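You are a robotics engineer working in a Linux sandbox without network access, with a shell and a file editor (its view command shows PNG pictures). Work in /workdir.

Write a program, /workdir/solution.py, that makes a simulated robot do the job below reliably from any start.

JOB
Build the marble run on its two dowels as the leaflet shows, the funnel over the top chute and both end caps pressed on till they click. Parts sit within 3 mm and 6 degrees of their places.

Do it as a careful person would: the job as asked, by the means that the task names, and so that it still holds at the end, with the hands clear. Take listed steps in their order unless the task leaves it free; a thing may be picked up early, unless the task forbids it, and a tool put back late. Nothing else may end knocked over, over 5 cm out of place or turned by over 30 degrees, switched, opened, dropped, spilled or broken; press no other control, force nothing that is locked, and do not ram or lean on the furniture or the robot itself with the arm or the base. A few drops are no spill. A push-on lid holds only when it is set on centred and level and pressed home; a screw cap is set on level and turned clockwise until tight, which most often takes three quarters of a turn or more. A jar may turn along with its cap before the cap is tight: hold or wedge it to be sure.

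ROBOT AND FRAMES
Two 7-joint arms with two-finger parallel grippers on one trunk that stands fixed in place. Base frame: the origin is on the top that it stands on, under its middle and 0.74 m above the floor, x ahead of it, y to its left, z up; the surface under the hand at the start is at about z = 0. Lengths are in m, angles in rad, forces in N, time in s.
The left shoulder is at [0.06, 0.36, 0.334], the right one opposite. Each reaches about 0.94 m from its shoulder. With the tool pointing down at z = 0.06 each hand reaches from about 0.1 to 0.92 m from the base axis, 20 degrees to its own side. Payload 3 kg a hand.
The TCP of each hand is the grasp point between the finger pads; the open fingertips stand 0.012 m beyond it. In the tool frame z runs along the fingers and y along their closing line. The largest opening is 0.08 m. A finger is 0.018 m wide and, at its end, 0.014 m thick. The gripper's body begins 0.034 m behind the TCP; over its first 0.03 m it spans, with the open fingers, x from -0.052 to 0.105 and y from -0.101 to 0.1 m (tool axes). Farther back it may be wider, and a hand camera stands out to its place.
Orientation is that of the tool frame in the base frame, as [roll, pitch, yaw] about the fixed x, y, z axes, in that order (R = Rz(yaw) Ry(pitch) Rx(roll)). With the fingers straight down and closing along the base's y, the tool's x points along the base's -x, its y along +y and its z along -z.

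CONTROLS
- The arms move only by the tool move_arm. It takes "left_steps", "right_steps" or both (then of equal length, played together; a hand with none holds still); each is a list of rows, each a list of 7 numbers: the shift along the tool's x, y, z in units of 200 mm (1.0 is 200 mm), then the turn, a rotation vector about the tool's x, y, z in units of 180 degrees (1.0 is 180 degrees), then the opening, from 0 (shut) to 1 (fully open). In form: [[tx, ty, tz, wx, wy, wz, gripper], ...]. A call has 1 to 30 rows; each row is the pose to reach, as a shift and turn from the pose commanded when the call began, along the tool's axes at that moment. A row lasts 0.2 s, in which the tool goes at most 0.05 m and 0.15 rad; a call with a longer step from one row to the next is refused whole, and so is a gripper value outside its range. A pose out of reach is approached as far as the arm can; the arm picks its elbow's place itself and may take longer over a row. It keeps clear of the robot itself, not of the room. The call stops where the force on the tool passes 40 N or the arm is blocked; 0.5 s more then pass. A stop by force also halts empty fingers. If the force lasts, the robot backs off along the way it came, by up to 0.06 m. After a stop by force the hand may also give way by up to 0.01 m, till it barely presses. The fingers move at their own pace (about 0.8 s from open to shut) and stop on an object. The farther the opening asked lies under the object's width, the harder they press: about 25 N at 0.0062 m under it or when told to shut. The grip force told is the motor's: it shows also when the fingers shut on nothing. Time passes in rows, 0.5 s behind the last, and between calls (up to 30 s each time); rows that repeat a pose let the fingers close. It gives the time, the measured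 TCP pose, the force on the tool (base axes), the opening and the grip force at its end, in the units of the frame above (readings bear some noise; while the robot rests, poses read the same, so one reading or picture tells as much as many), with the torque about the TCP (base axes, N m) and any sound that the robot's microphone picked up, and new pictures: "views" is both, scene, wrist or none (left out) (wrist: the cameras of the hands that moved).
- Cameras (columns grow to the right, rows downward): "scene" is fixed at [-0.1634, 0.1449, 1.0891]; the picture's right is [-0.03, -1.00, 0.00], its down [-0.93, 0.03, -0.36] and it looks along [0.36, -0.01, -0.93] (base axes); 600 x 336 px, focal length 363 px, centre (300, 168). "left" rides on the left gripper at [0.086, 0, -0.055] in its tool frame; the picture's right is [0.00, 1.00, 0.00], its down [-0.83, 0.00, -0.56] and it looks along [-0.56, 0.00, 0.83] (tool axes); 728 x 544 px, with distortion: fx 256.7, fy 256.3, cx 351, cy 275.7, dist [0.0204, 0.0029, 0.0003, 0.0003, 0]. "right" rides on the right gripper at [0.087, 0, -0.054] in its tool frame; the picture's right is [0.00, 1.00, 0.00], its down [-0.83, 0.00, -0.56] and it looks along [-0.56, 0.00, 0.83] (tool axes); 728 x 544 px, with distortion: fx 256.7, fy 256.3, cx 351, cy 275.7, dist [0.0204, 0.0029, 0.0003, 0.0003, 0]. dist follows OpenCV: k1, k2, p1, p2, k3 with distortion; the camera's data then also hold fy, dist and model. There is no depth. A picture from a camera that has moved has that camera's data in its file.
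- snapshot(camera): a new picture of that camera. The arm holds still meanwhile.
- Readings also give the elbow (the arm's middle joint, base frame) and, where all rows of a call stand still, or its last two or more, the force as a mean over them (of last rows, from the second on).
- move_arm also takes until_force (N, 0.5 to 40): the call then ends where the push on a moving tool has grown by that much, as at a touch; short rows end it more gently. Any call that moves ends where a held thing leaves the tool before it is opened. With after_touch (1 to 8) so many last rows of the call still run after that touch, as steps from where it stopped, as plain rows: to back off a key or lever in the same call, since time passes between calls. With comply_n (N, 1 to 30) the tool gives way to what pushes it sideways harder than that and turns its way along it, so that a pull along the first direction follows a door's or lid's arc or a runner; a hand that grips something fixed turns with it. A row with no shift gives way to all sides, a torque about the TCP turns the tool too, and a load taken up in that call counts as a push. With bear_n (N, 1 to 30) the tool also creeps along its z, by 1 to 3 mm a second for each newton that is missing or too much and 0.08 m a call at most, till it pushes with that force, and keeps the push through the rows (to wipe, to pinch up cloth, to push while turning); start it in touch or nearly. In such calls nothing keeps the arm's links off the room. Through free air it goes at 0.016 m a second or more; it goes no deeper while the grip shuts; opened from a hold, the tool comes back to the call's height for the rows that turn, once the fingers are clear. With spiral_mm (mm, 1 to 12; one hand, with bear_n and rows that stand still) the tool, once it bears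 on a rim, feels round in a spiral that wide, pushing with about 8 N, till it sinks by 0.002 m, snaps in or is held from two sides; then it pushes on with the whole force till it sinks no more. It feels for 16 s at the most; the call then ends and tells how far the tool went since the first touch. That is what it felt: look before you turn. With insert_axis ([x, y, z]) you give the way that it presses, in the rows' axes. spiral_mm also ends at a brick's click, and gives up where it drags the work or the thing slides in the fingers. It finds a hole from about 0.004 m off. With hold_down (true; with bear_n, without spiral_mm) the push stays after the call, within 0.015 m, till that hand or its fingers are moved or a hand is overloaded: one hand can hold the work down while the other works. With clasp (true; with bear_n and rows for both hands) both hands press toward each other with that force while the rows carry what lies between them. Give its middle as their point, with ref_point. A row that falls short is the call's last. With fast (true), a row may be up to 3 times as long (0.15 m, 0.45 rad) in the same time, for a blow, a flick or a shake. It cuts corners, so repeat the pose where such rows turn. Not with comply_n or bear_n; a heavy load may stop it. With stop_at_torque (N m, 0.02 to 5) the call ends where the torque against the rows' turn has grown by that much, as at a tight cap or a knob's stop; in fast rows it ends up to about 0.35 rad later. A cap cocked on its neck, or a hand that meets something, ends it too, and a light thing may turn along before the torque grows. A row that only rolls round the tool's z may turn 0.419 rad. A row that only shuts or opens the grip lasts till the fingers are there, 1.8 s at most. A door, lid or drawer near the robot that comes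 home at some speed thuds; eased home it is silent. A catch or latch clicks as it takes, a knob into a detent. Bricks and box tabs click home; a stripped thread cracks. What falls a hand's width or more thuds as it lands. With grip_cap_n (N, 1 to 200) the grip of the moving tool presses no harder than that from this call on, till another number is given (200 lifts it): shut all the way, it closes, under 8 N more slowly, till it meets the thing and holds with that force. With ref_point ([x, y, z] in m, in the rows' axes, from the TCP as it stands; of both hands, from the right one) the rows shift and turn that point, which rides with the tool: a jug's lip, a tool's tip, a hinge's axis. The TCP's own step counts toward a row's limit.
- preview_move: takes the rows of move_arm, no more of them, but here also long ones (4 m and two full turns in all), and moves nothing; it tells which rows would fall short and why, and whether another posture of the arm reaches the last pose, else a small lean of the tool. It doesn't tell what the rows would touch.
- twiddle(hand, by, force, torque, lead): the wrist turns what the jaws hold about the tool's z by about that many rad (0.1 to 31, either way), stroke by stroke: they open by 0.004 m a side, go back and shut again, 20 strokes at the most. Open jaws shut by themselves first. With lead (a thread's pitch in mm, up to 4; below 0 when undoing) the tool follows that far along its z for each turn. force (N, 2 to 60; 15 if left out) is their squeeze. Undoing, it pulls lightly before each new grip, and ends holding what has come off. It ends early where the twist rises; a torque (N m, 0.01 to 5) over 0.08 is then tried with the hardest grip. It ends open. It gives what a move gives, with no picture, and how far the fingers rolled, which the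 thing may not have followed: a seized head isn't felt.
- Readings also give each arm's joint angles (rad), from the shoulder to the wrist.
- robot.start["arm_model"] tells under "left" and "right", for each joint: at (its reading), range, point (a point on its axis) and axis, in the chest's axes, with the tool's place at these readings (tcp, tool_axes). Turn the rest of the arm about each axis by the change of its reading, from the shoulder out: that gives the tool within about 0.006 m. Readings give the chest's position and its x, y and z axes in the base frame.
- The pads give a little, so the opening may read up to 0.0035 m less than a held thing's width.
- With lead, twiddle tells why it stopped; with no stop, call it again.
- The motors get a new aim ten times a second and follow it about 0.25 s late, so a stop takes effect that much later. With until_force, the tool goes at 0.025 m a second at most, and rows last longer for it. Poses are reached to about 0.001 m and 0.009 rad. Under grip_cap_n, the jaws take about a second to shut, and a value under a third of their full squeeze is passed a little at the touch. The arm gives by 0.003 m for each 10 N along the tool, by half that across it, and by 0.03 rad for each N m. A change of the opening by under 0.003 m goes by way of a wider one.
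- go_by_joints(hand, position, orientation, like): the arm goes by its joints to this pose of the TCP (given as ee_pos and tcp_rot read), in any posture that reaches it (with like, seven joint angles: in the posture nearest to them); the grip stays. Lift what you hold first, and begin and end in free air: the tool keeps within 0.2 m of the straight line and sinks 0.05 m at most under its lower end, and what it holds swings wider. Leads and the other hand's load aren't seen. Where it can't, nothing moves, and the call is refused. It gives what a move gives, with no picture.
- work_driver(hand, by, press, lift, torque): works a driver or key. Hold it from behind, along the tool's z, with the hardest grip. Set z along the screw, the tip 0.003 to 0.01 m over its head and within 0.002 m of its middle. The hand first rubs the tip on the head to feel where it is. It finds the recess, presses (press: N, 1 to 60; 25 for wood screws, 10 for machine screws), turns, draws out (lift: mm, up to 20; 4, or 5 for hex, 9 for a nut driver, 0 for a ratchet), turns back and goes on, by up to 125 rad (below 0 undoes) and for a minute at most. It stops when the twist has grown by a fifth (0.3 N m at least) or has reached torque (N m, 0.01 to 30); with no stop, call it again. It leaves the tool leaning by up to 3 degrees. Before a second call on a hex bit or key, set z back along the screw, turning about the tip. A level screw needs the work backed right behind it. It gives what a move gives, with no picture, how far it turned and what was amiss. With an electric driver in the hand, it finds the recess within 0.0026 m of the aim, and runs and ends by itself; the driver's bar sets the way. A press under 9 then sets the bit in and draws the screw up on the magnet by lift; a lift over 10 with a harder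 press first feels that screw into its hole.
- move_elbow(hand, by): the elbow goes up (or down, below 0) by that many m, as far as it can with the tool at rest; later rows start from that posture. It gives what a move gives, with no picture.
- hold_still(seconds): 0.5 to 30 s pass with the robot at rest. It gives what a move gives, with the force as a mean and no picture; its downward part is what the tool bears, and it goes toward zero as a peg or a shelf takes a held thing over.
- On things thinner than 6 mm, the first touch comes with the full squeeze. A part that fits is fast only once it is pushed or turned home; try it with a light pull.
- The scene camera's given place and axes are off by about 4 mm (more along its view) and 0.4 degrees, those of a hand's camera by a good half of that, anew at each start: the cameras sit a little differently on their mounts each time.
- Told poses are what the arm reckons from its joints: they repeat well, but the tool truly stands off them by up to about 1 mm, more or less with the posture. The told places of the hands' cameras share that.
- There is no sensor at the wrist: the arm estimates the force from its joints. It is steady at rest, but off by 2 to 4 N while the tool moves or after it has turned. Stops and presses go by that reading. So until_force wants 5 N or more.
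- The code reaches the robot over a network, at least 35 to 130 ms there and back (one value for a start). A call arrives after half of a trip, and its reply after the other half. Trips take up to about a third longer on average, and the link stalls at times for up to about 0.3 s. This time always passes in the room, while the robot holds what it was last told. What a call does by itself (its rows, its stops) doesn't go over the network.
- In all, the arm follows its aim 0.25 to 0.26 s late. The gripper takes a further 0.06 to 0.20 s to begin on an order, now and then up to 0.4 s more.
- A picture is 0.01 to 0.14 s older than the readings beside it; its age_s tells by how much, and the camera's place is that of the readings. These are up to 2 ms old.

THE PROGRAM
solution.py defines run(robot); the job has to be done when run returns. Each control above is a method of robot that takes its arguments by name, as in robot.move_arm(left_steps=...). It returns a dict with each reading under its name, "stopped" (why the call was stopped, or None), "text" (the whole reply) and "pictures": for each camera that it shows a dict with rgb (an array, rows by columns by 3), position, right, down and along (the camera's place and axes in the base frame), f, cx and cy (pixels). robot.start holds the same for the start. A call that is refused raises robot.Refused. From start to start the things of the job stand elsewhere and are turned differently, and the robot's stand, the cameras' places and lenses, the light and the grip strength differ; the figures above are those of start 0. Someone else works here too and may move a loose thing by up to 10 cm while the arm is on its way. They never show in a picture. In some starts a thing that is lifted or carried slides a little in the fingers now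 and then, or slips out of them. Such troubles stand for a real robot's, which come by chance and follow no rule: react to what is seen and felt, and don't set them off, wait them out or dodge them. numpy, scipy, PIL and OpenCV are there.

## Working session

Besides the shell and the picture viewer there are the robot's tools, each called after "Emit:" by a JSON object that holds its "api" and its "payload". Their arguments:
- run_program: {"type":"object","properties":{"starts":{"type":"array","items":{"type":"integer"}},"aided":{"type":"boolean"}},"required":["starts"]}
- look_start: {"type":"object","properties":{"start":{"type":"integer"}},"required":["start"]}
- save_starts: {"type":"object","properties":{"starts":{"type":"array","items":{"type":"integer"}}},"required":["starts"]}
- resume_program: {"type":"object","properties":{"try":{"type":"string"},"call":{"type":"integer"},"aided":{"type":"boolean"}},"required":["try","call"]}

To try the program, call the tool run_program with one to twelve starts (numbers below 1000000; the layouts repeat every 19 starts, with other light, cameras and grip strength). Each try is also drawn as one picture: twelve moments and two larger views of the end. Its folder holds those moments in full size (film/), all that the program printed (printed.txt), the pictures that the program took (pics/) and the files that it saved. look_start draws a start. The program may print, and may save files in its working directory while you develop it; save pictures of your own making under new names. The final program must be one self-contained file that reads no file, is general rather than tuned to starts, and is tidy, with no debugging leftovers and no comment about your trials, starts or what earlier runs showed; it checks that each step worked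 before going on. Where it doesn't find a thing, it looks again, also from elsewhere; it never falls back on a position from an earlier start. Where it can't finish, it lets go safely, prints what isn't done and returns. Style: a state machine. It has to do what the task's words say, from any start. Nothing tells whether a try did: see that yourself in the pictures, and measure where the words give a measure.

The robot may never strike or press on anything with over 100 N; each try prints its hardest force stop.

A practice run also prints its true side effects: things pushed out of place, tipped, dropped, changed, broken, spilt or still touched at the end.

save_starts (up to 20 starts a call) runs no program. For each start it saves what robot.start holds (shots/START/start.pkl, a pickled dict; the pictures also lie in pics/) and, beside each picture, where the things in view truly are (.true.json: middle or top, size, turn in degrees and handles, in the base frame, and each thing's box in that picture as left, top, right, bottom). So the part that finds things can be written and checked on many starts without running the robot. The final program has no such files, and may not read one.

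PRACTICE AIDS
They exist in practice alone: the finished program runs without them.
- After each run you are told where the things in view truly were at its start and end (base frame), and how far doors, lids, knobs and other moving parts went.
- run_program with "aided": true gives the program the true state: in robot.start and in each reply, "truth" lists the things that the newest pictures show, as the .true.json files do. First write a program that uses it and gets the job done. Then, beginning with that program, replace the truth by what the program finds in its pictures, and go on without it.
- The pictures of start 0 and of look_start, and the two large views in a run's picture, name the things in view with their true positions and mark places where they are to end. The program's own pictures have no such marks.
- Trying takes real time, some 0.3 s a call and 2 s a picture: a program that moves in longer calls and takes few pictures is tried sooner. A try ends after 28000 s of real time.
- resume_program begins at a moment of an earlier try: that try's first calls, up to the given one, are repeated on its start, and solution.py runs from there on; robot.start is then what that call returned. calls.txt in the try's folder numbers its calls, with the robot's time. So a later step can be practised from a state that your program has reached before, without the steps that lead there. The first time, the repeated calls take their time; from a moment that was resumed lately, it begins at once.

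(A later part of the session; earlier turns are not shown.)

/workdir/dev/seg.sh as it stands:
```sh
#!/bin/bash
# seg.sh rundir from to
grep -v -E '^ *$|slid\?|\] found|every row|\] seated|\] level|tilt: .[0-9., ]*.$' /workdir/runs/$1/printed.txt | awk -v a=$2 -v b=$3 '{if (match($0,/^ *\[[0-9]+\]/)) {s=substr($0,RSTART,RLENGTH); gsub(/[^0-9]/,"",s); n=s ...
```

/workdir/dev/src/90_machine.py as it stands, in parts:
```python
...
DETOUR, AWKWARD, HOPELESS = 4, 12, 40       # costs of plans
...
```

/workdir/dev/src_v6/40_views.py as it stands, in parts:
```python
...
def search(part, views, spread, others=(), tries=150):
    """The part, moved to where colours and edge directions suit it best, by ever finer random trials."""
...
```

View /workdir/runs/029_start85/film.png

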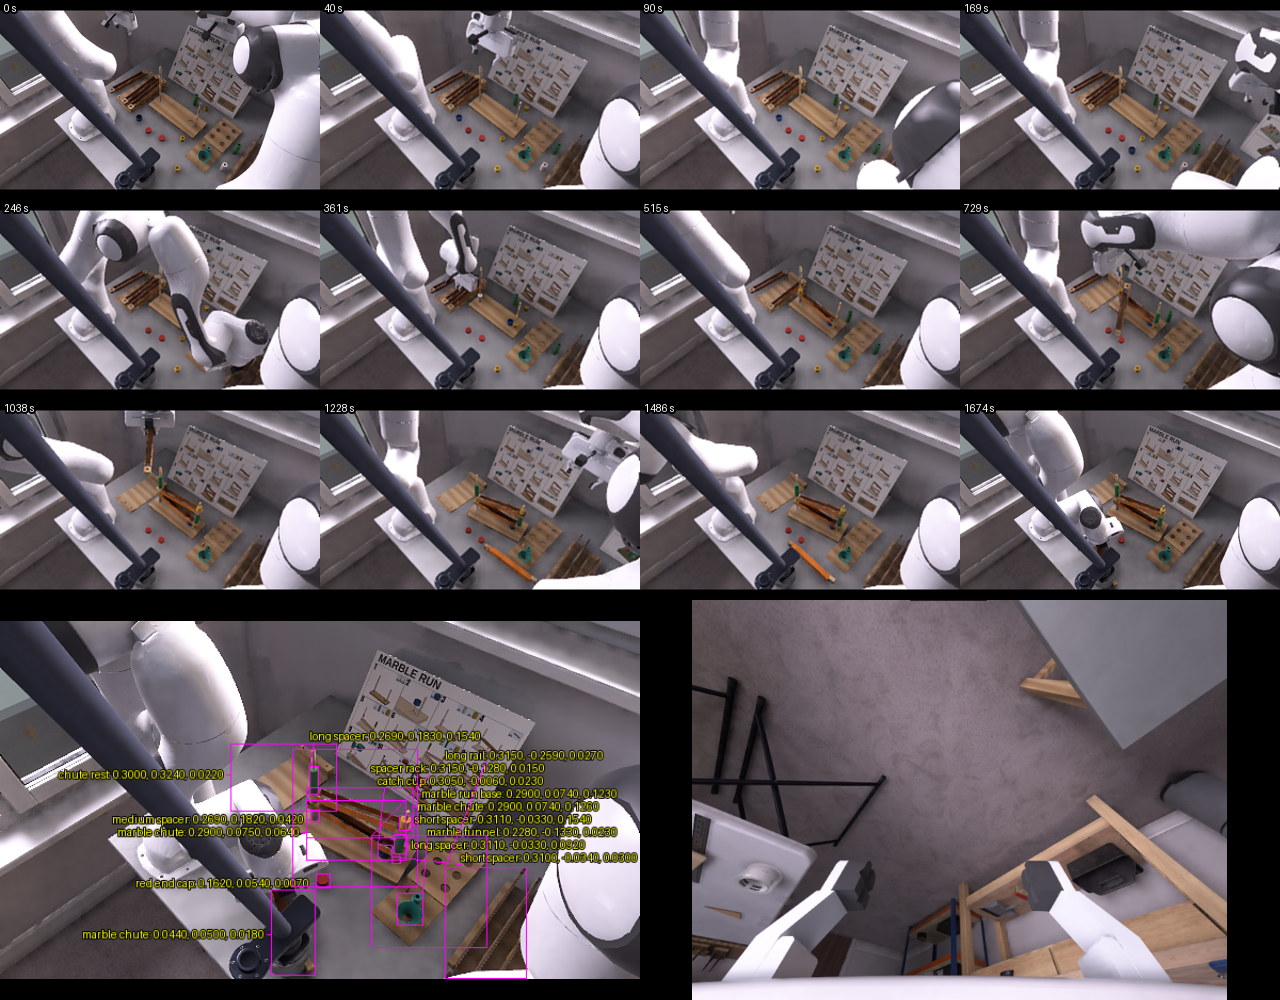

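```bash
cd /workdir/dev; W=190 ./seg.sh 030_start84 0 1000 | grep -E "STEP|Trouble|stopped|pinched|set down|grip " | head -90
```

```text
[26] STEP 6 DETOUR right chute cost 34.9 w24 pick [389 272  22] yaw 290 pitch -12 grasp [218   0 -17] yaw 106 pitch -71 to [190 220  58] yaw 265 pitch -10
[39] grip 13.80 [ 0.5 -0.7 -0.9]
[39] pinched chute [443.5 178.9  24.3] [-84.5   2.5 127.1] sc 0.05 <err [29.5  9.9 -0.7] y111 t90>
Trouble: the chute sits awry in the fingers
[69] STEP 6 DETOUR right chute cost 35.0 w20 pick [ 152 -148   23] yaw 245 pitch -28 grasp [ 79 -10   1] yaw 90 pitch -95 to [125  91  63] yaw 297 pitch -1
[83] grip 19.20 [ 0.7  1.3 -0.5]
[83] pinched chute [ 163.6 -118.5   13.5] [-94.8   0.1  72.8] sc 0.82 <err [ 0.6 -0.5 -0.5] y73 t90>
[90] set down chute [111.1 120.8  12.2] [-0.9 -4.3 93.5] sc 0.23 <err [ 9.1 -8.2 -1.8] y100 t90>
[114] STEP 6 DETOUR left chute cost 29.1 w20 pick [103 158  23] yaw 91 pitch -28 grasp [139 -10  -8] yaw 270 pitch 51 to [206 -91  61] yaw 60 pitch 1
[123] grip 19.40 [ 1.2 -0.9 -0.4]
[123] pinched chute [102.7 130.4  13.1] [-88.8   0.7  99.7] sc 0.72 <err [-0.3  1.4 -0.9] y100 t90>
[130] set down chute [ 191.1 -119.4   13.3] [ 0.  -6.2 90.6] sc 0.07 <err [16.1 -4.4 -0.7] y69 t90>
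[155] STEP 6 DETOUR right funnel cost 25.6 w36 pick [148 -36  15] yaw 300 pitch -0 grasp [ 1  0 16] yaw 61 pitch -52 to [203  88  44] yaw 353 pitch -20
[164] grip 32.20 [-1.4 -0.8 -0.1]
[164] pinched funnel [143.1 -66.7  15.4] [ -62.4    4.5 -103.5] sc 0.66 <err [ 0.1 -0.7 -0.6] y-104 t63>
[172] set down funnel [228.6  67.8  15.1] [-14.4  19.2 -60.4] sc 0.01 <err [-10.4 -22.2  -4.9] y-71 t90>
[197] STEP 6 DETOUR right chute cost 23.0 w20 pick [197 -82  25] yaw 240 pitch -16 grasp [149 -10  -9] yaw 90 pitch -86 to [189 -50  62] yaw 285 pitch -1
[211] grip 18.80 [ 0.7 -0.2  0.5]
[211] pinched chute [ 177.4 -116.    13.3] [-98.2   0.9  68.3] sc 0.78 <err [ 2.4 -1.  -0.7] y69 t90>
[218] set down chute [179.2 -86.2  13.4] [-3.6 -8.1 90.9] sc 0.27 <err [10.2 -1.2 -0.6] y99 t90>
[244] STEP 6 DETOUR right chute cost 24.4 w20 pick [171 -93  23] yaw 270 pitch -12 grasp [102 -10  -2] yaw 90 pitch -82 to [122 -67  62] yaw 280 pitch -1
[257] grip 19.20 [-0.5 -0.7 -0.2]
[257] pinched chute [169.  -85.   13.7] [-88.9   0.1  98.5] sc 0.90 <err [ 0.  -0.  -0.3] y99 t90>
[264] set down chute [104.2 -56.7  11.9] [ 1.2 -8.8 93.3] sc 0.39 <err [-0.8 -1.7 -2.1] y102 t90>
[289] STEP 6 DETOUR right chute cost 32.0 w20 pick [ 112 -122   24] yaw 274 pitch -22 grasp [ 44 -10   6] yaw 90 pitch -90 to [ 187 -163   63] yaw 290 pitch -1
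[302] grip 19.40 [ 1.   0.9 -0.4]
[302] pinched chute [105.4 -54.8  12.9] [-88.3  -0.1 101.7] sc 0.81 <err [ 0.4  0.2 -1.1] y102 t89>
[309] set down chute [165.1 -95.8  14.2] [-2.1 -6.4 90.6] sc 0.37 <err [-0.9  0.2  0.2] y98 t90>
[334] STEP 6 DETOUR right chute cost 21.7 w20 pick [ 168 -104   24] yaw 269 pitch -17 grasp [102 -10  -2] yaw 90 pitch -86 to [ 122 -107   62] yaw 285 pitch -1
[348] grip 19.20 [ 2.7 -0.4  0.6]
[348] pinched chute [165.9 -96.   14.1] [-90.7  -0.1  97.5] sc 0.93 <err [ 0.9 -0.   0.1] y98 t89>
[355] set down chute [ 112.  -101.9   12.9] [-3.3 -6.4 90.7] sc 0.27 <err [10.  -8.9 -1.1] y98 t90>
[380] STEP 6 DETOUR right chute cost 26.2 w20 pick [ 104 -113   24] yaw 270 pitch -17 grasp [ 91 -10  -1] yaw 90 pitch -86 to [ 183 -118   62] yaw 285 pitch -1
[394] grip 19.40 [-0.2 -0.6  1.9]
[394] pinched chute [101.8 -93.7  13.6] [-89.6   0.2  97.6] sc 0.82 <err [-0.2 -0.7 -0.4] y98 t90>
  [399] move_arm the right wrist leant on something, up to 37 N | hardest press of base, trunk or arm so far: 31 N | stopped in row 11 (right hand): the arm was blocked
Trouble: stopped in row 11 (right hand): the arm was blocked
[431] STEP 6 DETOUR right chute cost 21.8 w20 pick [ 174 -107   24] yaw 262 pitch -17 grasp [102 -10  -2] yaw 90 pitch -86 to [132 -87  62] yaw 285 pitch -1
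[444] grip 19.20 [ 0.3 -1.5  0.8]
[444] pinched chute [173.  -98.   14.2] [-88.7  -0.4  89.7] sc 0.90 <err [-0.  -0.   0.2] y90 t90>
[451] set down chute [116.1 -84.4  13.3] [ 0.4 -7.8 93. ] sc 0.37 <err [ -0.9 -11.4  -0.7] y101 t90>
[475] STEP 6 DETOUR right chute cost 32.1 w20 pick [118 -82  23] yaw 273 pitch -12 grasp [102 -10  -2] yaw 90 pitch -82 to [ 192 -167   62] yaw 280 pitch -1
[489] grip 19.20 [-1.2  0.4 -0.4]
[489] pinched chute [116.6 -73.7  13.1] [-88.3   0.8 101.1] sc 0.87 <err [-0.4 -0.7 -1.9] y101 t90>
[496] set down chute [175.3  11.1  14.8] [ 3.2 -8.6 91.4] sc 0.29 <err [-23.7  -6.9   1.8] y93 t7>
[521] STEP 6 DETOUR right funnel cost 47.1 w68 pick [237  97  16] yaw 0 pitch -12 grasp [23  1 18] yaw 110 pitch -101 to [ 148 -151   74] yaw 232 pitch -76
[534] grip 66.00 [ 0.4  0.1 -1.2]
[534] pinched funnel [239.4  89.5  20. ] [-90.  -19.6 -73.2] sc 0.67 <err [ 0.4 -0.5 -0. ] y-73 t90>
[543] set down funnel [ 157.  -148.    16.7] [  4.9  12.8 137.4] sc 0.72 <err [0.  2.  2.7] y138 t14>
[543] STEP 6  left chute cost 0.9 w28 pick [199  23  19] yaw 93 pitch -27 grasp [117   0   3] yaw 0 pitch -20 to [355  48 131] yaw 94 pitch -20
[557] grip 26.80 [ 0.3 -0.8  1.1]
[557] pinched chute [199.4  18.4  13.1] [-0.6 -7.2 92.5] sc 0.74 <err [-0.6  0.4  0.1] y93 t7>
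[572] STEP 7  right long spacer cost 0.2 w20 pick [ 534 -243   58] yaw 200 pitch -0 grasp [ 0  0 58] yaw 0 pitch 0 to [347 151 282] yaw 244 pitch -0
[584] grip 18.40 [0.3 1.4 0.1]
[584] pinched long spacer [ 533.8 -242.4   36.2] [  -0.    -0.1 -159.9] sc 0.81 <err [-0.2 -0.4  0.2] y-4 t0>
[594] STEP 8  right short spacer cost 3.5 w20 pick [273 111  15] yaw 180 pitch 14 grasp [ 0  0 16] yaw 0 pitch 14 to [363 -69 186] yaw 154 pitch 14
[603] grip 18.80 [-0.4  2.2 -0.2]
[603] pinched short spacer [272.3 111.4  12.2] [  0.   -0.1 179.8] sc 0.61 <err [ 0.3 -0.6  0.2] y-106 t0>
[614] STEP 9  left chute cost 1.4 w28 pick [331 398  21] yaw 188 pitch -23 grasp [103   0   6] yaw 180 pitch -30 to [355  48 196] yaw 94 pitch -30
[626] grip 26.80 [ 0.   1.3 -1.2]
[626] pinched chute [337.5 399.1  12.9] [ 0.1 -6.9  8. ] sc 0.70 <err [-0.5 -0.9 -0.1] y8 t7>
[642] STEP 10  left funnel cost 4.2 w20 pick [ 179 -168   26] yaw 107 pitch -11 grasp [ 0  0 21] yaw 330 pitch -25 to [347 152 225] yaw 244 pitch -25
[652] grip 18.80 [-0.5 -1.3  1.5]
[652] pinched funnel [ 157.1 -148.2   13.5] [  5.1  13.1 137.3] sc 0.70 <err [ 0.1  0.8 -0.5] y137 t14>
[663] STEP 11  right end cap cost 2.0 w28 pick [160  76  15] yaw 240 pitch -14 grasp [ 0  0 16] yaw 0 pitch -14 to [347 150 252] yaw 274 pitch -14
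[676] grip 26.40 [ 1.  -1.6  0.3]
[676] pinched end cap [159.5  76.    6.1] [  -0.2   -0.3 -120.1] sc 0.57 <err [ 0.5  0.  -0.9] y177 t0>
  [685] move_arm hardest press of base, trunk or arm so far: 31 N | stopped in row 3 (right hand): TOUCH
[699] STEP 12  left end cap cost 6.8 w28 pick [438 105  17] yaw 160 pitch -37 grasp [ 0  0 17] yaw 0 pitch -37 to [363 -69 199] yaw 94 pitch -37
[712] grip 26.80 [-1.2  0.1  0.4]
[712] pinched end cap [436.3 105.8   6.2] [  0.1  -0.  160.1] sc 0.54 <err [-0.7 -0.2 -0.8] y99 t0>
  [721] move_arm hardest press of base, trunk or arm so far: 31 N | stopped in row 3 (left hand): TOUCH
```

```bash
cd /workdir/runs; for d in 0[012]*; do grep -E "STEP.*chute|close chute|set down chute|chute has slipped" $d/printed.txt 2>/dev/null | awk -v d=$d '/slipped/{s=1; printf "\n%s slip:", d} /close chute/{ if (match($0,/t[0-9]+>/)) {t=substr($0,RSTART+1,RLENGTH-2); if (s||t>30) {printf " [%s]%s", (s?"":d), t; s=0}}} /set down/{ if (match($0,/t[0-9]+>/)) printf "->%s", substr($0,RSTART+1,RLENGTH-2)}'; done | cut -c1-200; echo; cd ../dev; cat src/30_shapes.py
```

```text
 [014_start23]7 [014_start4]7 [017_start38]7 [017_start42]7 [017_start43]7 [017_start44]9 [017_start46]7 [019_start57]7 [019_start58]7 [019_start58]7 [019_start59]9 [019_start65]7->6 [019_start66]6 [0



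# ------------------------------------------------------------------ the kit's shapes

def segment(a, b, step):
    """Points along a straight edge, each followed by its direction."""
    a, b = np.asarray(a, float), np.asarray(b, float)
    count = int(norm(b - a) / step) + 1
    return np.hstack([a + (np.arange(count)[:, None] + 0.5) / count * (b - a), np.tile(unit(b - a), (count, 1))])


def circle(x, z, radius, step):
    angle = np.linspace(0, 2 * np.pi, max(12, int(2 * np.pi * radius / step)), endpoint=False)
    out = np.c_[np.cos(angle), np.sin(angle), 0 * angle]
    return np.hstack([[x, 0, z] + radius * out, np.cross(Z, out)])


class Solid:
    """An outline in the xz plane (mm), drawn out over a span of y or else spun round the upright at x."""
    CELL = 0.15 * MM

    def __init__(self, outline, span=None, x=0):
        self.corners, self.x = np.array(outline) * MM, x * MM
        self.span = span and np.array(span) * MM
        self.origin = self.corners.min(0) - 3 * self.CELL
        cells = np.round((self.corners - self.origin) / self.CELL).astype(np.int32)
        filled = cv2.fillPoly(np.zeros(cells.max(0)[::-1] + 3, np.uint8), [cells], 1)
        self.mask = cv2.erode(filled, None).T > 0

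    def contains(self, points):
        x, y, z = np.moveaxis(points, -1, 0)
        flat = (np.hypot(x - self.x, y) if self.span is None else x, z)
        inside = self.mask[tuple(np.clip((f - o) / self.CELL + 0.5, 0, n - 1).astype(int)
                                 for f, o, n in zip(flat, self.origin, self.mask.shape))]
        return inside if self.span is None else inside & (y > self.span[0] + 1e-4) & (y < self.span[1] - 1e-4)

    def sides(self):
        return zip(self.corners, np.roll(self.corners, -1, 0))

    def creases(self, step):
        if self.span is None:
            return [circle(self.x, z, r, step) for r, z in self.corners if r > 0]
        near, far = self.span
        return [segment(*ends, step) for (u, v), (s, t) in self.sides()
                for ends in (([u, near, v], [s, near, t]), ([u, far, v], [s, far, t]), ([u, near, v], [u, far, v]))]

    def hatching(self, step):
        """Lines that cover the faces swept by the outline."""
        outline = np.vstack([segment([u, 0, v], [s, 0, t], step) for (u, v), (s, t) in self.sides()])[:, [0, 2]]
        return [circle(self.x, z, u, step) if self.span is None else segment(*([u, y, z] for y in self.span), step)
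                for u, z in outline]

    def silhouette(self, eye, step):
        """Where the round faces turn away from an eye."""
        lines, out = [], eye - self.x * X
        for (r, z), (s, t) in self.sides() if self.span is None else ():
            cosine = (r + (s - r) / (t - z) * (eye[2] - z)) / norm(out[:2]) if t > z else 1
            if abs(cosine) < 0.95:
                for angle in heading(out) + np.arccos(cosine) * np.array([1, -1]):
                    side = np.array([np.cos(angle), np.sin(angle), 0])
                    lines.append(segment([self.x, 0, z] + r * side, [self.x, 0, t] + s * side, step))
        return lines


class Shape:
    """A rigid part of the kit, made of solids and of marks: the rims of its holes.

    Its rests tell which of its directions can point up on the table, and from how many degrees off it tips there."""

    def __init__(self, name, colour, solids, marks=(), step=2 * MM, rests=((Z, 2), (X, 30))):
        self.name, self.colour, self.solids, self.rests = name, colour, solids, rests
        self.frames = [np.vstack(solid.creases(step)) for solid in solids]
        self.creases = np.vstack([*self.frames, *marks])
        self.low, self.high = self.creases[:, :3].min(0), self.creases[:, :3].max(0)
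        self.middle = (self.low + self.high) / 2
        self.round = len(solids) == 1
        self.skin = np.vstack([line[:, :3] for solid in solids for line in solid.creases(MM) + solid.hatching(2 * MM)])
        self.tree = cKDTree(self.skin)
        spray = np.random.default_rng(0).uniform(self.low, self.high, (6000, 3))
        self.body = spray[self.contains(spray)][:300]

    def contains(self, points):
        return np.any([solid.contains(points) for solid in self.solids], 0)

    def hides(self, points, eye):
        """Which points the shape hides from an eye, both given in its own frame."""
        way = unit(eye - points)
        near, far = np.sort([(corner - points) / (way + 1e-9) for corner in (self.low, self.high)], 0)
        near = np.maximum(near.max(1), 0)
        hidden = near < far.min(1)
        rays = points[hidden, None] + (near[hidden, None] + np.arange(1, 60) * MM)[..., None] * way[hidden, None]
        hidden[hidden] = self.contains(rays.astype(np.float32)).any(1)
        return hidden

    def edges(self, eye):
        edges = np.vstack([self.creases] + [line for s in self.solids for line in s.silhouette(eye, 2 * MM)])
        broadside = norm(np.cross(edges[:, 3:], unit(eye - edges[:, :3])))
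        edges = edges[1.4 * broadside > np.arange(len(edges)) * 0.618 % 1]      # fewer where they are foreshortened
        return edges[~self.hides(edges[:, :3], eye)]


def rectangle(u0, u1, z0, z1):
    return [(u0, z0), (u1, z0), (u1, z1), (u0, z1)]


def tube(length):
    return Solid(rectangle(4.3, 10, 0, length))


def dowel(x, tip):
    return Solid([(0, 18), (4, 18), (4, tip - 3), (2, tip), (0, tip)], x=x)


def dowel_top(length):
    """Wraps what stands out of a chute of the tall dowel."""
    return Shape("dowel", "wood", [Solid(rectangle(0, 5, 246 - length, 246))])


def slot_rim(z):
    corners = np.array([(214.5, -4.5, z), (225.5, -4.5, z), (225.5, 4.5, z), (214.5, 4.5, z)]) * MM
    return [segment(a, b, MM) for a, b in zip(corners, np.roll(corners, 1, 0))]


# Each part's origin lies at the foot of the hole that goes over a dowel; x points to its other end.
SPAN = 220 * MM
BASE = Shape("base", "wood", [Solid(rectangle(-30, 250, 0, 18), (-55, 55)), dowel(0, 246), dowel(220, 192)],
             [circle(192 * MM, 18 * MM, 15.75 * MM, 2 * MM)], 5 * MM)
WALL = [(13, 0), (180, -23.6), (207, -23.6), (207, -3.6), (180, -3.6), (13, 20)]
CHUTE = Shape("chute", "wood", [Solid(rectangle(-13, 13, 0, 14), (-14, 14)),
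                                Solid(rectangle(207, 233, -24, -10), (-14, 14)),
                                Solid(WALL, (-14, -10.4)), Solid(WALL, (10.4, 14)),
                                Solid([(13, 0), (180, -23.6), (180, -20.2), (13, 3.5)], (-10.4, 10.4))],
              [circle(0, 14 * MM, 4.5 * MM, MM), *slot_rim(-10)], 4 * MM,
              rests=((Z + 0.116 * X, 44), (Y, 27), (-Y, 27), (-Z - 0.116 * X, 35)))
FUNNEL = Shape("funnel", "teal", [tube(30), Solid(rectangle(9, 34, 13, 19), (-2, 2)),
                                  Solid([(10.5, 11), (12, 11), (12, 18), (26, 38), (24.5, 38), (10.5, 18)], x=46)],
               rests=((Z - 0.25 * X, 26), (0.37 * X + Y, 24), (0.37 * X - Y, 24), (0.27 * X - Z, 35)))
CUP = Shape("cup", "blue", [Solid([(0, 0), (14.6, 0), (15, 18), (13.3, 18), (13.3, 1.6), (0, 1.6)])],
            rests=((Z, 40), (X, 15), (-Z, 40)))
CAP = Shape("end cap", "red", [Solid([(0, 0), (13.9, 0), (13.7, 12.8), (0, 12.8)])], [circle(0, 0, 4 * MM, MM)], rests=CUP.rests)
SHORT = Shape("short spacer", "yellow", [tube(24)])
MEDIUM = Shape("medium spacer", "white", [tube(48)])
LONG = Shape("long spacer", "green", [tube(72)])
SPACERS = (SHORT, MEDIUM, LONG)


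@dataclass(eq=False)
class Part:
    shape: Shape
    pose: np.ndarray
    score: float = 0.0          # how well the pictures bear it out, 0 to 1
    hinge: np.ndarray = None    # the frame, within its own, in which it is nudged

    def __post_init__(self):
        self.hinge = pose(self.shape.middle) if self.hinge is None else self.hinge

    @property
    def middle(self):
        return apply(self.pose, self.shape.middle)

    @property
    def skin(self):
        return apply(self.pose, self.shape.skin)

    @property
    def hulls(self):
        return [apply(self.pose, frame[:, :3]) for frame in self.shape.frames]

    @property
    def flipped(self):
        return self.nudged(np.r_[0, 0, 0, np.pi * Y])

    def nudged(self, twist, score=0.0):
        return Part(self.shape, nudged(self.pose @ self.hinge, twist) @ inverse(self.hinge), score, self.hinge)
```

```bash
cd /workdir/dev; cat src/20_arm.py; cat src/70_room.py
```

```text
# ------------------------------------------------------------------ the arms

FULL_OPENING = 0.08
TRAVEL_Z = 0.34          # TCP height at which hand and load clear everything on the table
AISLE = (0.36, 0.46)     # range of x in which a hand at that height may turn freely
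SILL_ZONE = 0.505        # x beyond which it may meet the window sill
LINK_RADIUS = 0.056
TOUCH = 6                # N


def box_skin(low, high, step=6):
    """Points on the faces of a box given in mm."""
    ticks = [np.linspace(a, b, int(np.ceil((b - a) / step)) + 1) for a, b in zip(low, high)]
    points = np.stack(np.meshgrid(*ticks), -1).reshape(-1, 3)
    return points[((points == low) | (points == high)).any(1)] * MM


def hand_skin():
    """Points on the palm, the wrist and the camera, in the tool frame."""
    palm = box_skin((-20, -103, -104), (20, 103, -34), 7)
    palm[:, 0] *= 1 + np.clip(-9.5 * (palm[:, 2] + 34 * MM), 0, 0.6 - 3.5 * np.abs(palm[:, 1]))
    wrist = np.array([(45 * np.cos(a), 45 * np.sin(a), z) for a in np.arange(36) * 10 * DEG
                      for z in (-104, -115, -130, -150, -175, -200, -230, -260, -290)]) * MM
    camera = box_skin((-13, -13, -13), (13, 13, 13)) @ turn(34 * DEG * Y) + np.array([92.5, 0, -65]) * MM
    stalk = box_skin((0, -5, -5), (65, 5, 5)) @ turn(21 * DEG * Y) + np.array([25, 0, -95]) * MM
    return np.vstack([palm, wrist, camera, stalk, box_skin((-54, -16, -81), (-30, 16, -44)),
                      box_skin((-33, -89, -136), (33, 89, -102), 12)])


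HAND = hand_skin()
FINGER = box_skin((-9.5, 0, -34), (9.5, 14, 12), 4)
FINGER[:, 1] *= np.interp(FINGER[:, 2] / MM, (-34, -5), (1.9, 1))


@cache
def fingers(opening):
    return np.vstack([(FINGER + opening / 2 * Y) * [1, side, 1] for side in (1, -1)])


class Trouble(Exception):
    """A step did not go as expected."""


class Chain:
    """Kinematics and shape of one arm; the methods work on stacks of postures."""

    def __init__(self, start, side):
        model = start["arm_model"][side]
        chest = pose(start["chest position"], np.transpose(start["chest axes"]))
        self.at = np.array(model["at"])
        self.low, self.high = np.transpose(model["range"])
        self.points = apply(chest, model["point"])
        self.axes = unit(np.array(model["axis"]) @ chest[:3, :3].T)
        self.tool = chest @ pose(model["tcp"], turn(rotvec(np.transpose(model["tool_axes"]))))
        self.shoulder = self.points[0]
        self.sense = np.sign(self.axes[0, 2])       # the two arms mirror each other

    def forward(self, q):
        """Tool poses, and each joint's point and axis."""
        R, t = np.tile(np.eye(3), (len(q), 1, 1)), np.zeros((len(q), 3))
        points, axes = [], []
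        for i, (point, axis) in enumerate(zip(self.points, self.axes)):
            points.append(R @ point + t)
            axes.append(R @ axis)
            R = R @ turn((q[:, i] - self.at[i])[:, None] * axis)
            t = points[-1] - R @ point
        T = np.tile(np.eye(4), (len(q), 1, 1))
        T[:, :3, :3], T[:, :3, 3] = R, t
        return T @ self.tool, np.stack(points, 1), np.stack(axes, 1)

    def twist(self, T):
        """About how far the last joint is turned at tool poses, taken within its range where that can be."""
        wrist = T[..., :3, 3] - 0.21 * T[..., :3, 2]
        to_elbow = unit((self.shoulder - wrist) * [1, 1, 0]) + 0.35 * Z
        middle = (self.low[6] + self.high[6]) / 2
        return wrap(-self.sense * heading(np.einsum("...ij,...i->...j", T[..., :3, :3], to_elbow)) - middle) + middle

    def solve(self, T, q=None):
        """Postures for tool poses with the elbow as upright as it can be, and which of the poses are in reach."""
        rounds = 18 if q is None else 10
        if q is None:
            out = T[:, :2, 3] - self.shoulder[:2]
            q = np.tile([0, 0, 0, 2.3, 0, 1.0, 0], (len(T), 1))
            q[:, 0], q[:, 1], q[:, 6] = self.sense * heading(out), 2 * (norm(out) - 0.45), self.twist(T)
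        low, high = self.low + 0.03, self.high - 0.03
        low[3] = 0.7
        q = np.clip(q, low, high)
        for left in range(rounds, 0, -1):
            now, points, axes = self.forward(q)
            error = np.hstack([T[:, :3, 3] - now[:, :3, 3],
                               0.3 * rotvec(T[:, :3, :3] @ now[:, :3, :3].transpose(0, 2, 1))])
            J = np.concatenate([np.cross(axes, now[:, None, :3, 3] - points), 0.3 * axes], 2)
            free = np.ones_like(q)
            for _ in range(2):
                wish = -0.5 * (left > 5) * q * free * [0, 0, 1, 0, 0, 0, 0]
                Jf = J * free[..., None]
                rest = error - np.einsum("nij,ni->nj", Jf, wish)
                gain = np.linalg.solve(Jf.transpose(0, 2, 1) @ Jf + 1e-4 * np.eye(6), rest[..., None])
                step = wish + (Jf @ gain)[..., 0]
                free = free * ~((q >= high) & (step > 0) | (q <= low) & (step < 0))
            q = np.clip(q + step / np.maximum(1, np.abs(step).max(1, keepdims=True) / 0.4), low, high)
        return q, norm(error) < 0.3 * MM

    def links(self, q):
        """Middles of the balls that wrap the links, from the shoulder to the wrist."""
        T, joints, axes = self.forward(q)
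        shoulder, upper, elbow, wrist = (joints[:, i] for i in (1, 2, 3, 5))
        inward, back = self.sense * axes[:, 5], -self.sense * axes[:, 4]
        return np.stack([shoulder + s * axes[:, 1] for s in (-0.075, -0.035, 0, 0.035, 0.075)]
                        + [shoulder + s * (upper - shoulder) for s in (0.25, 0.5, 0.75)]
                        + [elbow + s * axes[:, 3] for s in (-0.06, 0, 0.06)]
                        + [wrist + b * back + s * inward for b, s in
                           ((0.33, 0), (0.27, 0), (0.21, 0.01), (0.14, 0.04), (0.07, 0.06), (0, 0.075), (0, 0.04), (0, 0))]
                        + [(wrist + T[:, :3, 3] - b * T[:, :3, 2]) / 2 for b in (0.1, 0.21)], 1)


class Arm:
    """Moves one arm to poses in the base frame and takes its camera's pictures."""

    def __init__(self, robot, side):
        self.robot, self.side = robot, side
        self.chain = Chain(robot.start, side)
        self.reply = robot.start
        self.aim = self.pose
        self.opening = FULL_OPENING
        self.mount = np.eye(4)      # the camera's true pose in its told frame
        self.grey = None            # the colour in which the camera shows a neutral grey
        self.refused = []           # tool poses that it has failed to reach
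        self.sounds = ""            # what has been heard while it moved

    @property
    def pose(self):
        rotation = Rotation.from_euler("xyz", self.reply[self.side + "_tcp_rot"])
        return pose(self.reply[self.side + "_ee_pos"], rotation.as_matrix())

    @property
    def joints(self):
        return np.array(self.reply[self.side + "_joint angles"])

    @property
    def width(self):
        return self.reply[self.side + "_gripper_width"]

    @property
    def force(self):
        return np.array(self.reply[self.side + "_force"])

    @property
    def holding(self):
        return self.opening == 0 and self.width > 0.6 * MM and self.reply[self.side + "_gripper_force"] > 5

    @property
    def clicked(self):
        return self.sounds.rfind("snap") > self.sounds.rfind("pop")

    @property
    def parked(self):
        return self.bearing(self.aim) > 130 * DEG

    def bearing(self, T):
        """How far a pose lies round the outer side of the shoulder."""
        return -self.chain.sense * heading(T[:3, 3] - self.chain.shoulder)

    def rows(self, path):
        return {self.side + "_steps": [np.r_[T[:3, 3] / 0.2, rotvec(T[:3, :3]) / np.pi, self.opening / FULL_OPENING].tolist()
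                                       for T in inverse(self.aim) @ np.array(path)]}

    def can_follow(self, path):
        return "every row is in reach" in self.robot.preview_move(**self.rows(path))["text"]

    def follow(self, path, views="none", **options):
        """Play poses as rows. Tells whether a touch that was asked for ended them early."""
        for first in range(0, len(path), 30):
            batch, more = path[first:first + 30], first + 30 < len(path)
            self.reply = self.robot.move_arm(**self.rows(batch), views="none" if more else views, **options)
            self.sounds += self.reply.get("heard") or ""
            stopped, short = self.reply["stopped"], "out of reach" in self.reply["text"]
            if stopped and "as much as was asked" in stopped:
                line = unit(batch[-1][:3, 3] - self.aim[:3, 3])
                self.aim = shifted(self.aim, line * (line @ (self.pose - self.aim)[:3, 3]))
                return True
            self.aim = self.pose if stopped or short or "bear_n" in options else batch[-1]
            if stopped or short:
                if short or "left the tool" not in stopped:
                    self.refused.append(path[-1])
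                raise Trouble(stopped or f"the {self.side} hand fell short of its pose")
        return False

    def line(self, goal, step=0.04, start=None):
        """Poses along the straight way to a goal."""
        start = self.aim if start is None else start
        shift, swing = goal[:3, 3] - start[:3, 3], rotvec(goal[:3, :3] @ start[:3, :3].T)
        count = int(max(norm(shift) / step, norm(swing) / 0.13)) + 1
        return [pose(start[:3, 3] + s * shift, turn(s * swing) @ start[:3, :3])
                for s in np.arange(1, count + 1) / count]

    def sweep(self, stops):
        """Poses along straight legs on which the wrist stays within its range."""
        states = []
        for T in [self.aim, *stops]:
            place, twist = T[:3, 3], self.chain.twist(T)
            states.append(np.r_[place, twist, rotvec(self.upright(place, twist)[:3, :3].T @ T[:3, :3])])
        path = [self.aim]
        for a, b in zip(states, states[1:]):
            for *place, twist, x, y, z in np.linspace(a, b, int(max(norm((b - a)[:3]) / 0.04,
                                                                    norm((b - a)[3:]) / 0.13)) + 2)[1:]:
                step = self.upright(place, twist) @ pose(rotation=turn([x, y, z]))
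                path += self.line(step, 0.045, path[-1]) if np.abs(step - path[-1]).max() > 1e-6 else []
        return path[1:]

    def upright(self, place, twist):
        twist = np.clip(twist, self.chain.low[6] + 0.1, self.chain.high[6] - 0.1)
        return pose(place, tool_down(heading(place - self.chain.shoulder) - self.chain.sense * twist + np.pi))

    def in_aisle(self, T):
        y = np.clip(T[1, 3], self.chain.shoulder[1] - 0.62, self.chain.shoulder[1] + 0.62)
        return self.upright(np.array([np.clip(T[0, 3], *AISLE), y, TRAVEL_Z]), self.chain.twist(T))

    def way_to_park(self):
        """Stops that lead from in front of the shoulder round its outer side."""
        return [at_height(self.upright(self.chain.shoulder + turn(-self.chain.sense * bearing * DEG * Z) @ X * out, 0),
                          TRAVEL_Z) for bearing, out in ((0, 0.37), (35, 0.37), (70, 0.37), (105, 0.38), (140, 0.47))]

    def way_to_aisle(self):
        bearing = self.bearing(self.aim)
        return [at_height(self.aim, TRAVEL_Z)] + ([self.in_aisle(self.aim)] if bearing < 65 * DEG else
                                                  [T for T in self.way_to_park()[::-1] if self.bearing(T) < bearing])

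    def way_to(self, goal):
        """Poses that lead up, along the aisle and down to a goal."""
        over = at_height(goal, max(TRAVEL_Z, goal[2, 3]))
        return self.sweep([*self.way_to_aisle(), self.in_aisle(goal), over]) + [over] + self.line(goal, 0.025, over)

    def move(self, goal, step=0.04, rest=0, **options):
        return self.follow(self.line(goal, step) + [goal] * rest, **options)

    def lower(self, goal, step):
        """Go gently down to a goal. Tells how far above it the tool has come to rest."""
        for _ in range(2):      # a first touch may be the force reading's noise
            if not self.move(goal, step, rest=2, until_force=TOUCH):
                break
        return (self.pose - goal)[2, 3]

    def grip(self, opening):
        self.opening = min(opening, FULL_OPENING)
        self.follow([self.aim] * 3)

    def look(self, path=()):
        """Follow a path, let the arm settle and take a picture."""
        path = list(path) or [self.aim]
        self.follow(path + path[-1:] * 4, views="wrist")
        picture = self.reply["pictures"].get(self.side) \
            or self.robot.snapshot(camera=self.side)["pictures"][self.side]
        return View(picture, self)

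    def straighten(self):
        """With the tool in free air, swing the elbow back upright if it has strayed."""
        joints = self.chain.solve(self.aim[None])[0][0]
        if np.abs(self.joints - joints).max() < 0.25 or self.aim[0, 3] > SILL_ZONE:
            return
        angles = Rotation.from_matrix(self.aim[:3, :3]).as_euler("xyz")
        try:
            self.reply = self.robot.go_by_joints(hand=self.side, position=self.aim[:3, 3].tolist(),
                                                 orientation=angles.tolist(), like=joints.tolist())
        except self.robot.Refused:
            return
        if self.reply["stopped"]:
            self.aim = self.pose
            raise Trouble(self.reply["stopped"])

    def travel(self, *legs):
        """Sweep along legs of stops, keeping the elbow upright."""
        for stops in legs:
            self.follow(self.sweep(stops))
            self.straighten()

    def park(self):
        """Swing out behind the shoulder, clear of the other arm's work."""
        if not self.parked:
            self.travel(self.way_to_aisle() + self.way_to_park())


# ------------------------------------------------------------------ what is in the way

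SLOPE = Sheet(pose([0.4, -0.5, 0], turn(-60 * DEG * Y)), (0.31, 1.35))      # leaflets lean like this
LEAFLET_HEIGHT = 0.267
MAST_PLATE = Part(Shape("mast plate", None, [Solid(rectangle(-90, 73, 88, 108), (-26, 26))]), np.eye(4))


def agreement(sheet, views, greys, depth):
    """How well the pictures' patterns match on one plane: near 1 where a surface lies in it."""
    total = squares = count = 0
    for image, weight in sheet.lay(views, greys, depth):
        image -= cv2.blur(image, (5, 5))
        image *= weight / np.sqrt(cv2.blur(image * image, (7, 7)) + 0.15 ** 2)
        total, squares, count = total + image, squares + image * image, count + weight
    return cv2.blur((total * total - squares) / np.maximum(count * (count - 1), 9), (5, 5))


def matching_depths(sheet, views, depths):
    greys = [cv2.GaussianBlur(np.sqrt(view.rgb.mean(2, dtype=np.float32)), None, 0.7) for view in views]
    return best_depths(depths, lambda depth: agreement(sheet, views, greys, depth))


def map_clutter(views):
    """Points on the low things on the table."""
    score, heights = matching_depths(TABLE, views, np.arange(0, 90, 3) * MM)
    rows, columns = np.nonzero(score > 0.35)
    points, outdone = TABLE.points(rows, columns, heights[rows, columns]), 0
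    for view in views:      # a match is a ghost if its pixels match better elsewhere
        pixels, best = view.pixels_of(points), np.zeros(view.clear.shape, np.float32)
        np.maximum.at(best, pixels, score[rows, columns])
        outdone += view.clear[pixels] * ((0.8 * cv2.dilate(best, None)[pixels] > score[rows, columns]) - 0.5)
    points = points[(outdone < 0) & (points[:, 2] > 7 * MM)]
    return points[cKDTree(points).query_ball_point(points, 7 * MM, return_length=True) > 6]


def map_boards(views):
    """Points on plain wood, which has too little pattern to match."""
    wood = TABLE.vote(TABLE.lay(views, [view.coloured("wood") for view in views], 6 * MM)) > 0.75
    return TABLE.points(*np.nonzero(ndimage.binary_opening(wood, iterations=3)), 4.5 * MM)


def map_leaflets(views):
    """Points on each leaflet: a large patch of pattern on a leaning plane."""
    score, depths = matching_depths(SLOPE, views, np.arange(0, -170, -3) * MM)
    matched, leaflets = score > 0.35, []
    matched[:, :8] = False
    while matched.sum() > 800:
        values, counts = np.unique(depths[matched], return_counts=True)
        flush = matched & (np.abs(depths - values[counts.argmax()]) < 13 * MM)
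        patches, count = ndimage.label(ndimage.binary_dilation(flush, iterations=3))
        for rows, columns in (np.nonzero(flush & (patches == patch + 1)) for patch in range(count)):
            if len(rows) > 500 and columns.std() > 12:
                plane = np.polyfit(rows, depths[rows, columns], 1)
                rows, columns = np.mgrid[rows.min() + 3:rows.max() - 2, :200].reshape(2, -1)
                points = SLOPE.points(rows, columns, np.polyval(plane, rows))
                leaflets.append(points[points[:, 2] < LEAFLET_HEIGHT])
        matched &= ~flush
    return leaflets


def apart_from(points, parts):
    """The points that belong to none of some parts."""
    return points[cKDTree(np.vstack([part.skin for part in parts])).query(points)[0] > 9 * MM]


def ball(radius, count=500):
    """Points spread evenly over a sphere."""
    z, angle = np.linspace(-1, 1, count), 2.4 * np.arange(count)
    return radius * np.c_[np.sqrt(1 - z * z) * np.cos(angle), np.sqrt(1 - z * z) * np.sin(angle), z]


LINK_SKIN = ball(LINK_RADIUS - 4 * MM, 260)[:150]       # the lower half


@cache
def robot_points(arms, parked):
    """Points on what a hand must keep clear of: the mast, both arms' feet and the parked arm, if any."""
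    points = [MAST_PLATE.skin, box_skin((-250, -20, 900), (15, 20, 900), 2), circle(0, 0.06, 0.052, MM)[:, :3]]
    points += [arm.chain.shoulder * [1, 1, 0] + circle(0, z, radius, MM)[:, :3]
               for arm in arms for z, radius in ((0.15, 0.082), (0.4, 0.065))]
    if parked:
        links = parked.chain.links(parked.chain.solve(parked.way_to_park()[-1][None])[0])[0]
        points += [middle + ball(LINK_RADIUS) for middle in links]
    return np.vstack(points)


class Relief:
    """Everything in the way as a height map, so that a pose that is clear can be reached from above."""
    CELL, CORNER, SHAPE = 2 * MM, np.array([-0.1, -0.6]), (450, 800)
    MARGINS = np.array([0, 2, 4, 6, 10, 14, 20, 28]) * MM

    def __init__(self, points, base):
        self.middle = base.middle
        heights = np.zeros(self.SHAPE, np.float32)
        np.maximum.at(heights, self.cells(points), points[:, 2])
        back, left = self.cells(base.middle + [0.315, 0.8, 0])      # the window sill and the side wall
        heights[back:] = heights[:, left:] = 2
        self.grown = np.dstack([cv2.dilate(heights, ring_kernel(0, m + MM)) for m in self.MARGINS])

    def open_spots(self, footprint, count=5):
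        """Places on the table that leave most room for a footprint, the hand and the arm."""
        (x0, y0, _), (x1, y1, _) = [0.1, -0.38, 0] - footprint.min(0), self.middle + [0.12, 0.3, 0] - footprint.max(0)
        spots = np.mgrid[x0:x1:0.01, y0:y1:0.01, :1].reshape(3, -1).T
        low, high, tall = (cv2.distanceTransform(np.uint8(self.grown[..., 0] < z), cv2.DIST_L2, 5)
                           [self.cells(spots[:, None] + footprint)].min(1) * self.CELL for z in (0.003, 0.035, 0.3))
        merit = np.minimum(low, 0.04) + 0.2 * (np.minimum(high, 0.13) + np.minimum(tall, 0.28))
        merit, best = np.where(low > 8 * MM, merit - 0.02 * norm(spots - self.middle), -np.inf), []
        while len(best) < count and merit.max() > -np.inf:
            best.append(spots[merit.argmax()])
            merit[norm(spots - best[-1]) < 0.07] = -np.inf
        return best

    def cells(self, points):
        cells = np.clip(np.rint((points[..., :2] - self.CORNER) / self.CELL), 0, np.array(self.SHAPE) - 1)
        return tuple(np.moveaxis(cells.astype(int), -1, 0))

    def covers(self, part):
        """The share of a part that lies under something."""
        body = apply(part.pose, part.shape.body)
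        return np.mean(self.grown[self.cells(body)][:, 0] > body[:, 2] + 14 * MM)

    def clearance(self, points, sideways=False):
        """The widest margin that points keep from everything, or only to their sides; below 0 if they touch."""
        clear = (points[:, 2:] > self.grown[self.cells(points)] + (-1.5 * MM if sideways else self.MARGINS)).all(0)
        return self.MARGINS[clear].max(initial=-2 * MM)
```

```bash
cd /workdir/runs; python3 - <<'E'
import glob,re
for d in sorted(glob.glob('0*')):
    try: L=open(d+'/printed.txt').read().splitlines()
    except: continue
    cur=None; out=[]; slip=False
    for l in L:
        m=re.search(r'STEP (\d+) (DETOUR)? ?\w+ (chute|cup|funnel|end cap|\w+ spacer)',l)
        if m: cur=m.group(3); st=m.group(1)
        if l.startswith('Trouble') and ('left the tool' in l or 'slipped' in l or 'left the' in l):
            out.append(f'| SLIP {cur}@{st}'); slip=cur
        m=re.search(r'found (chute|cup|funnel|end cap|\w+ spacer) \[(.*?)\].* t(\d+)>',l)
        if m and slip==m.group(1) and int(m.group(3))>15: out.append('t'+m.group(3)); 
        if 'STEP' in l: slip=False
    if out: print(d,' '.join(out)[:150], 'OK' if any('is built' in l for l in L) else 'FAIL')
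E
```

```text
017_start46 | SLIP end cap@12 t180 FAIL
019_start72 | SLIP cup@0 FAIL
023_start81 | SLIP chute@3 OK
023_start82 | SLIP chute@6 OK
023_start90 | SLIP chute@9 | SLIP chute@9 OK
023_start96 | SLIP chute@3 OK
024_start109 | SLIP cup@0 FAIL
024_start93 | SLIP chute@6 FAIL
025_start110 | SLIP None@12 | SLIP None@12 | SLIP None@12 OK
027_start93 | SLIP funnel@10 t152 FAIL
```

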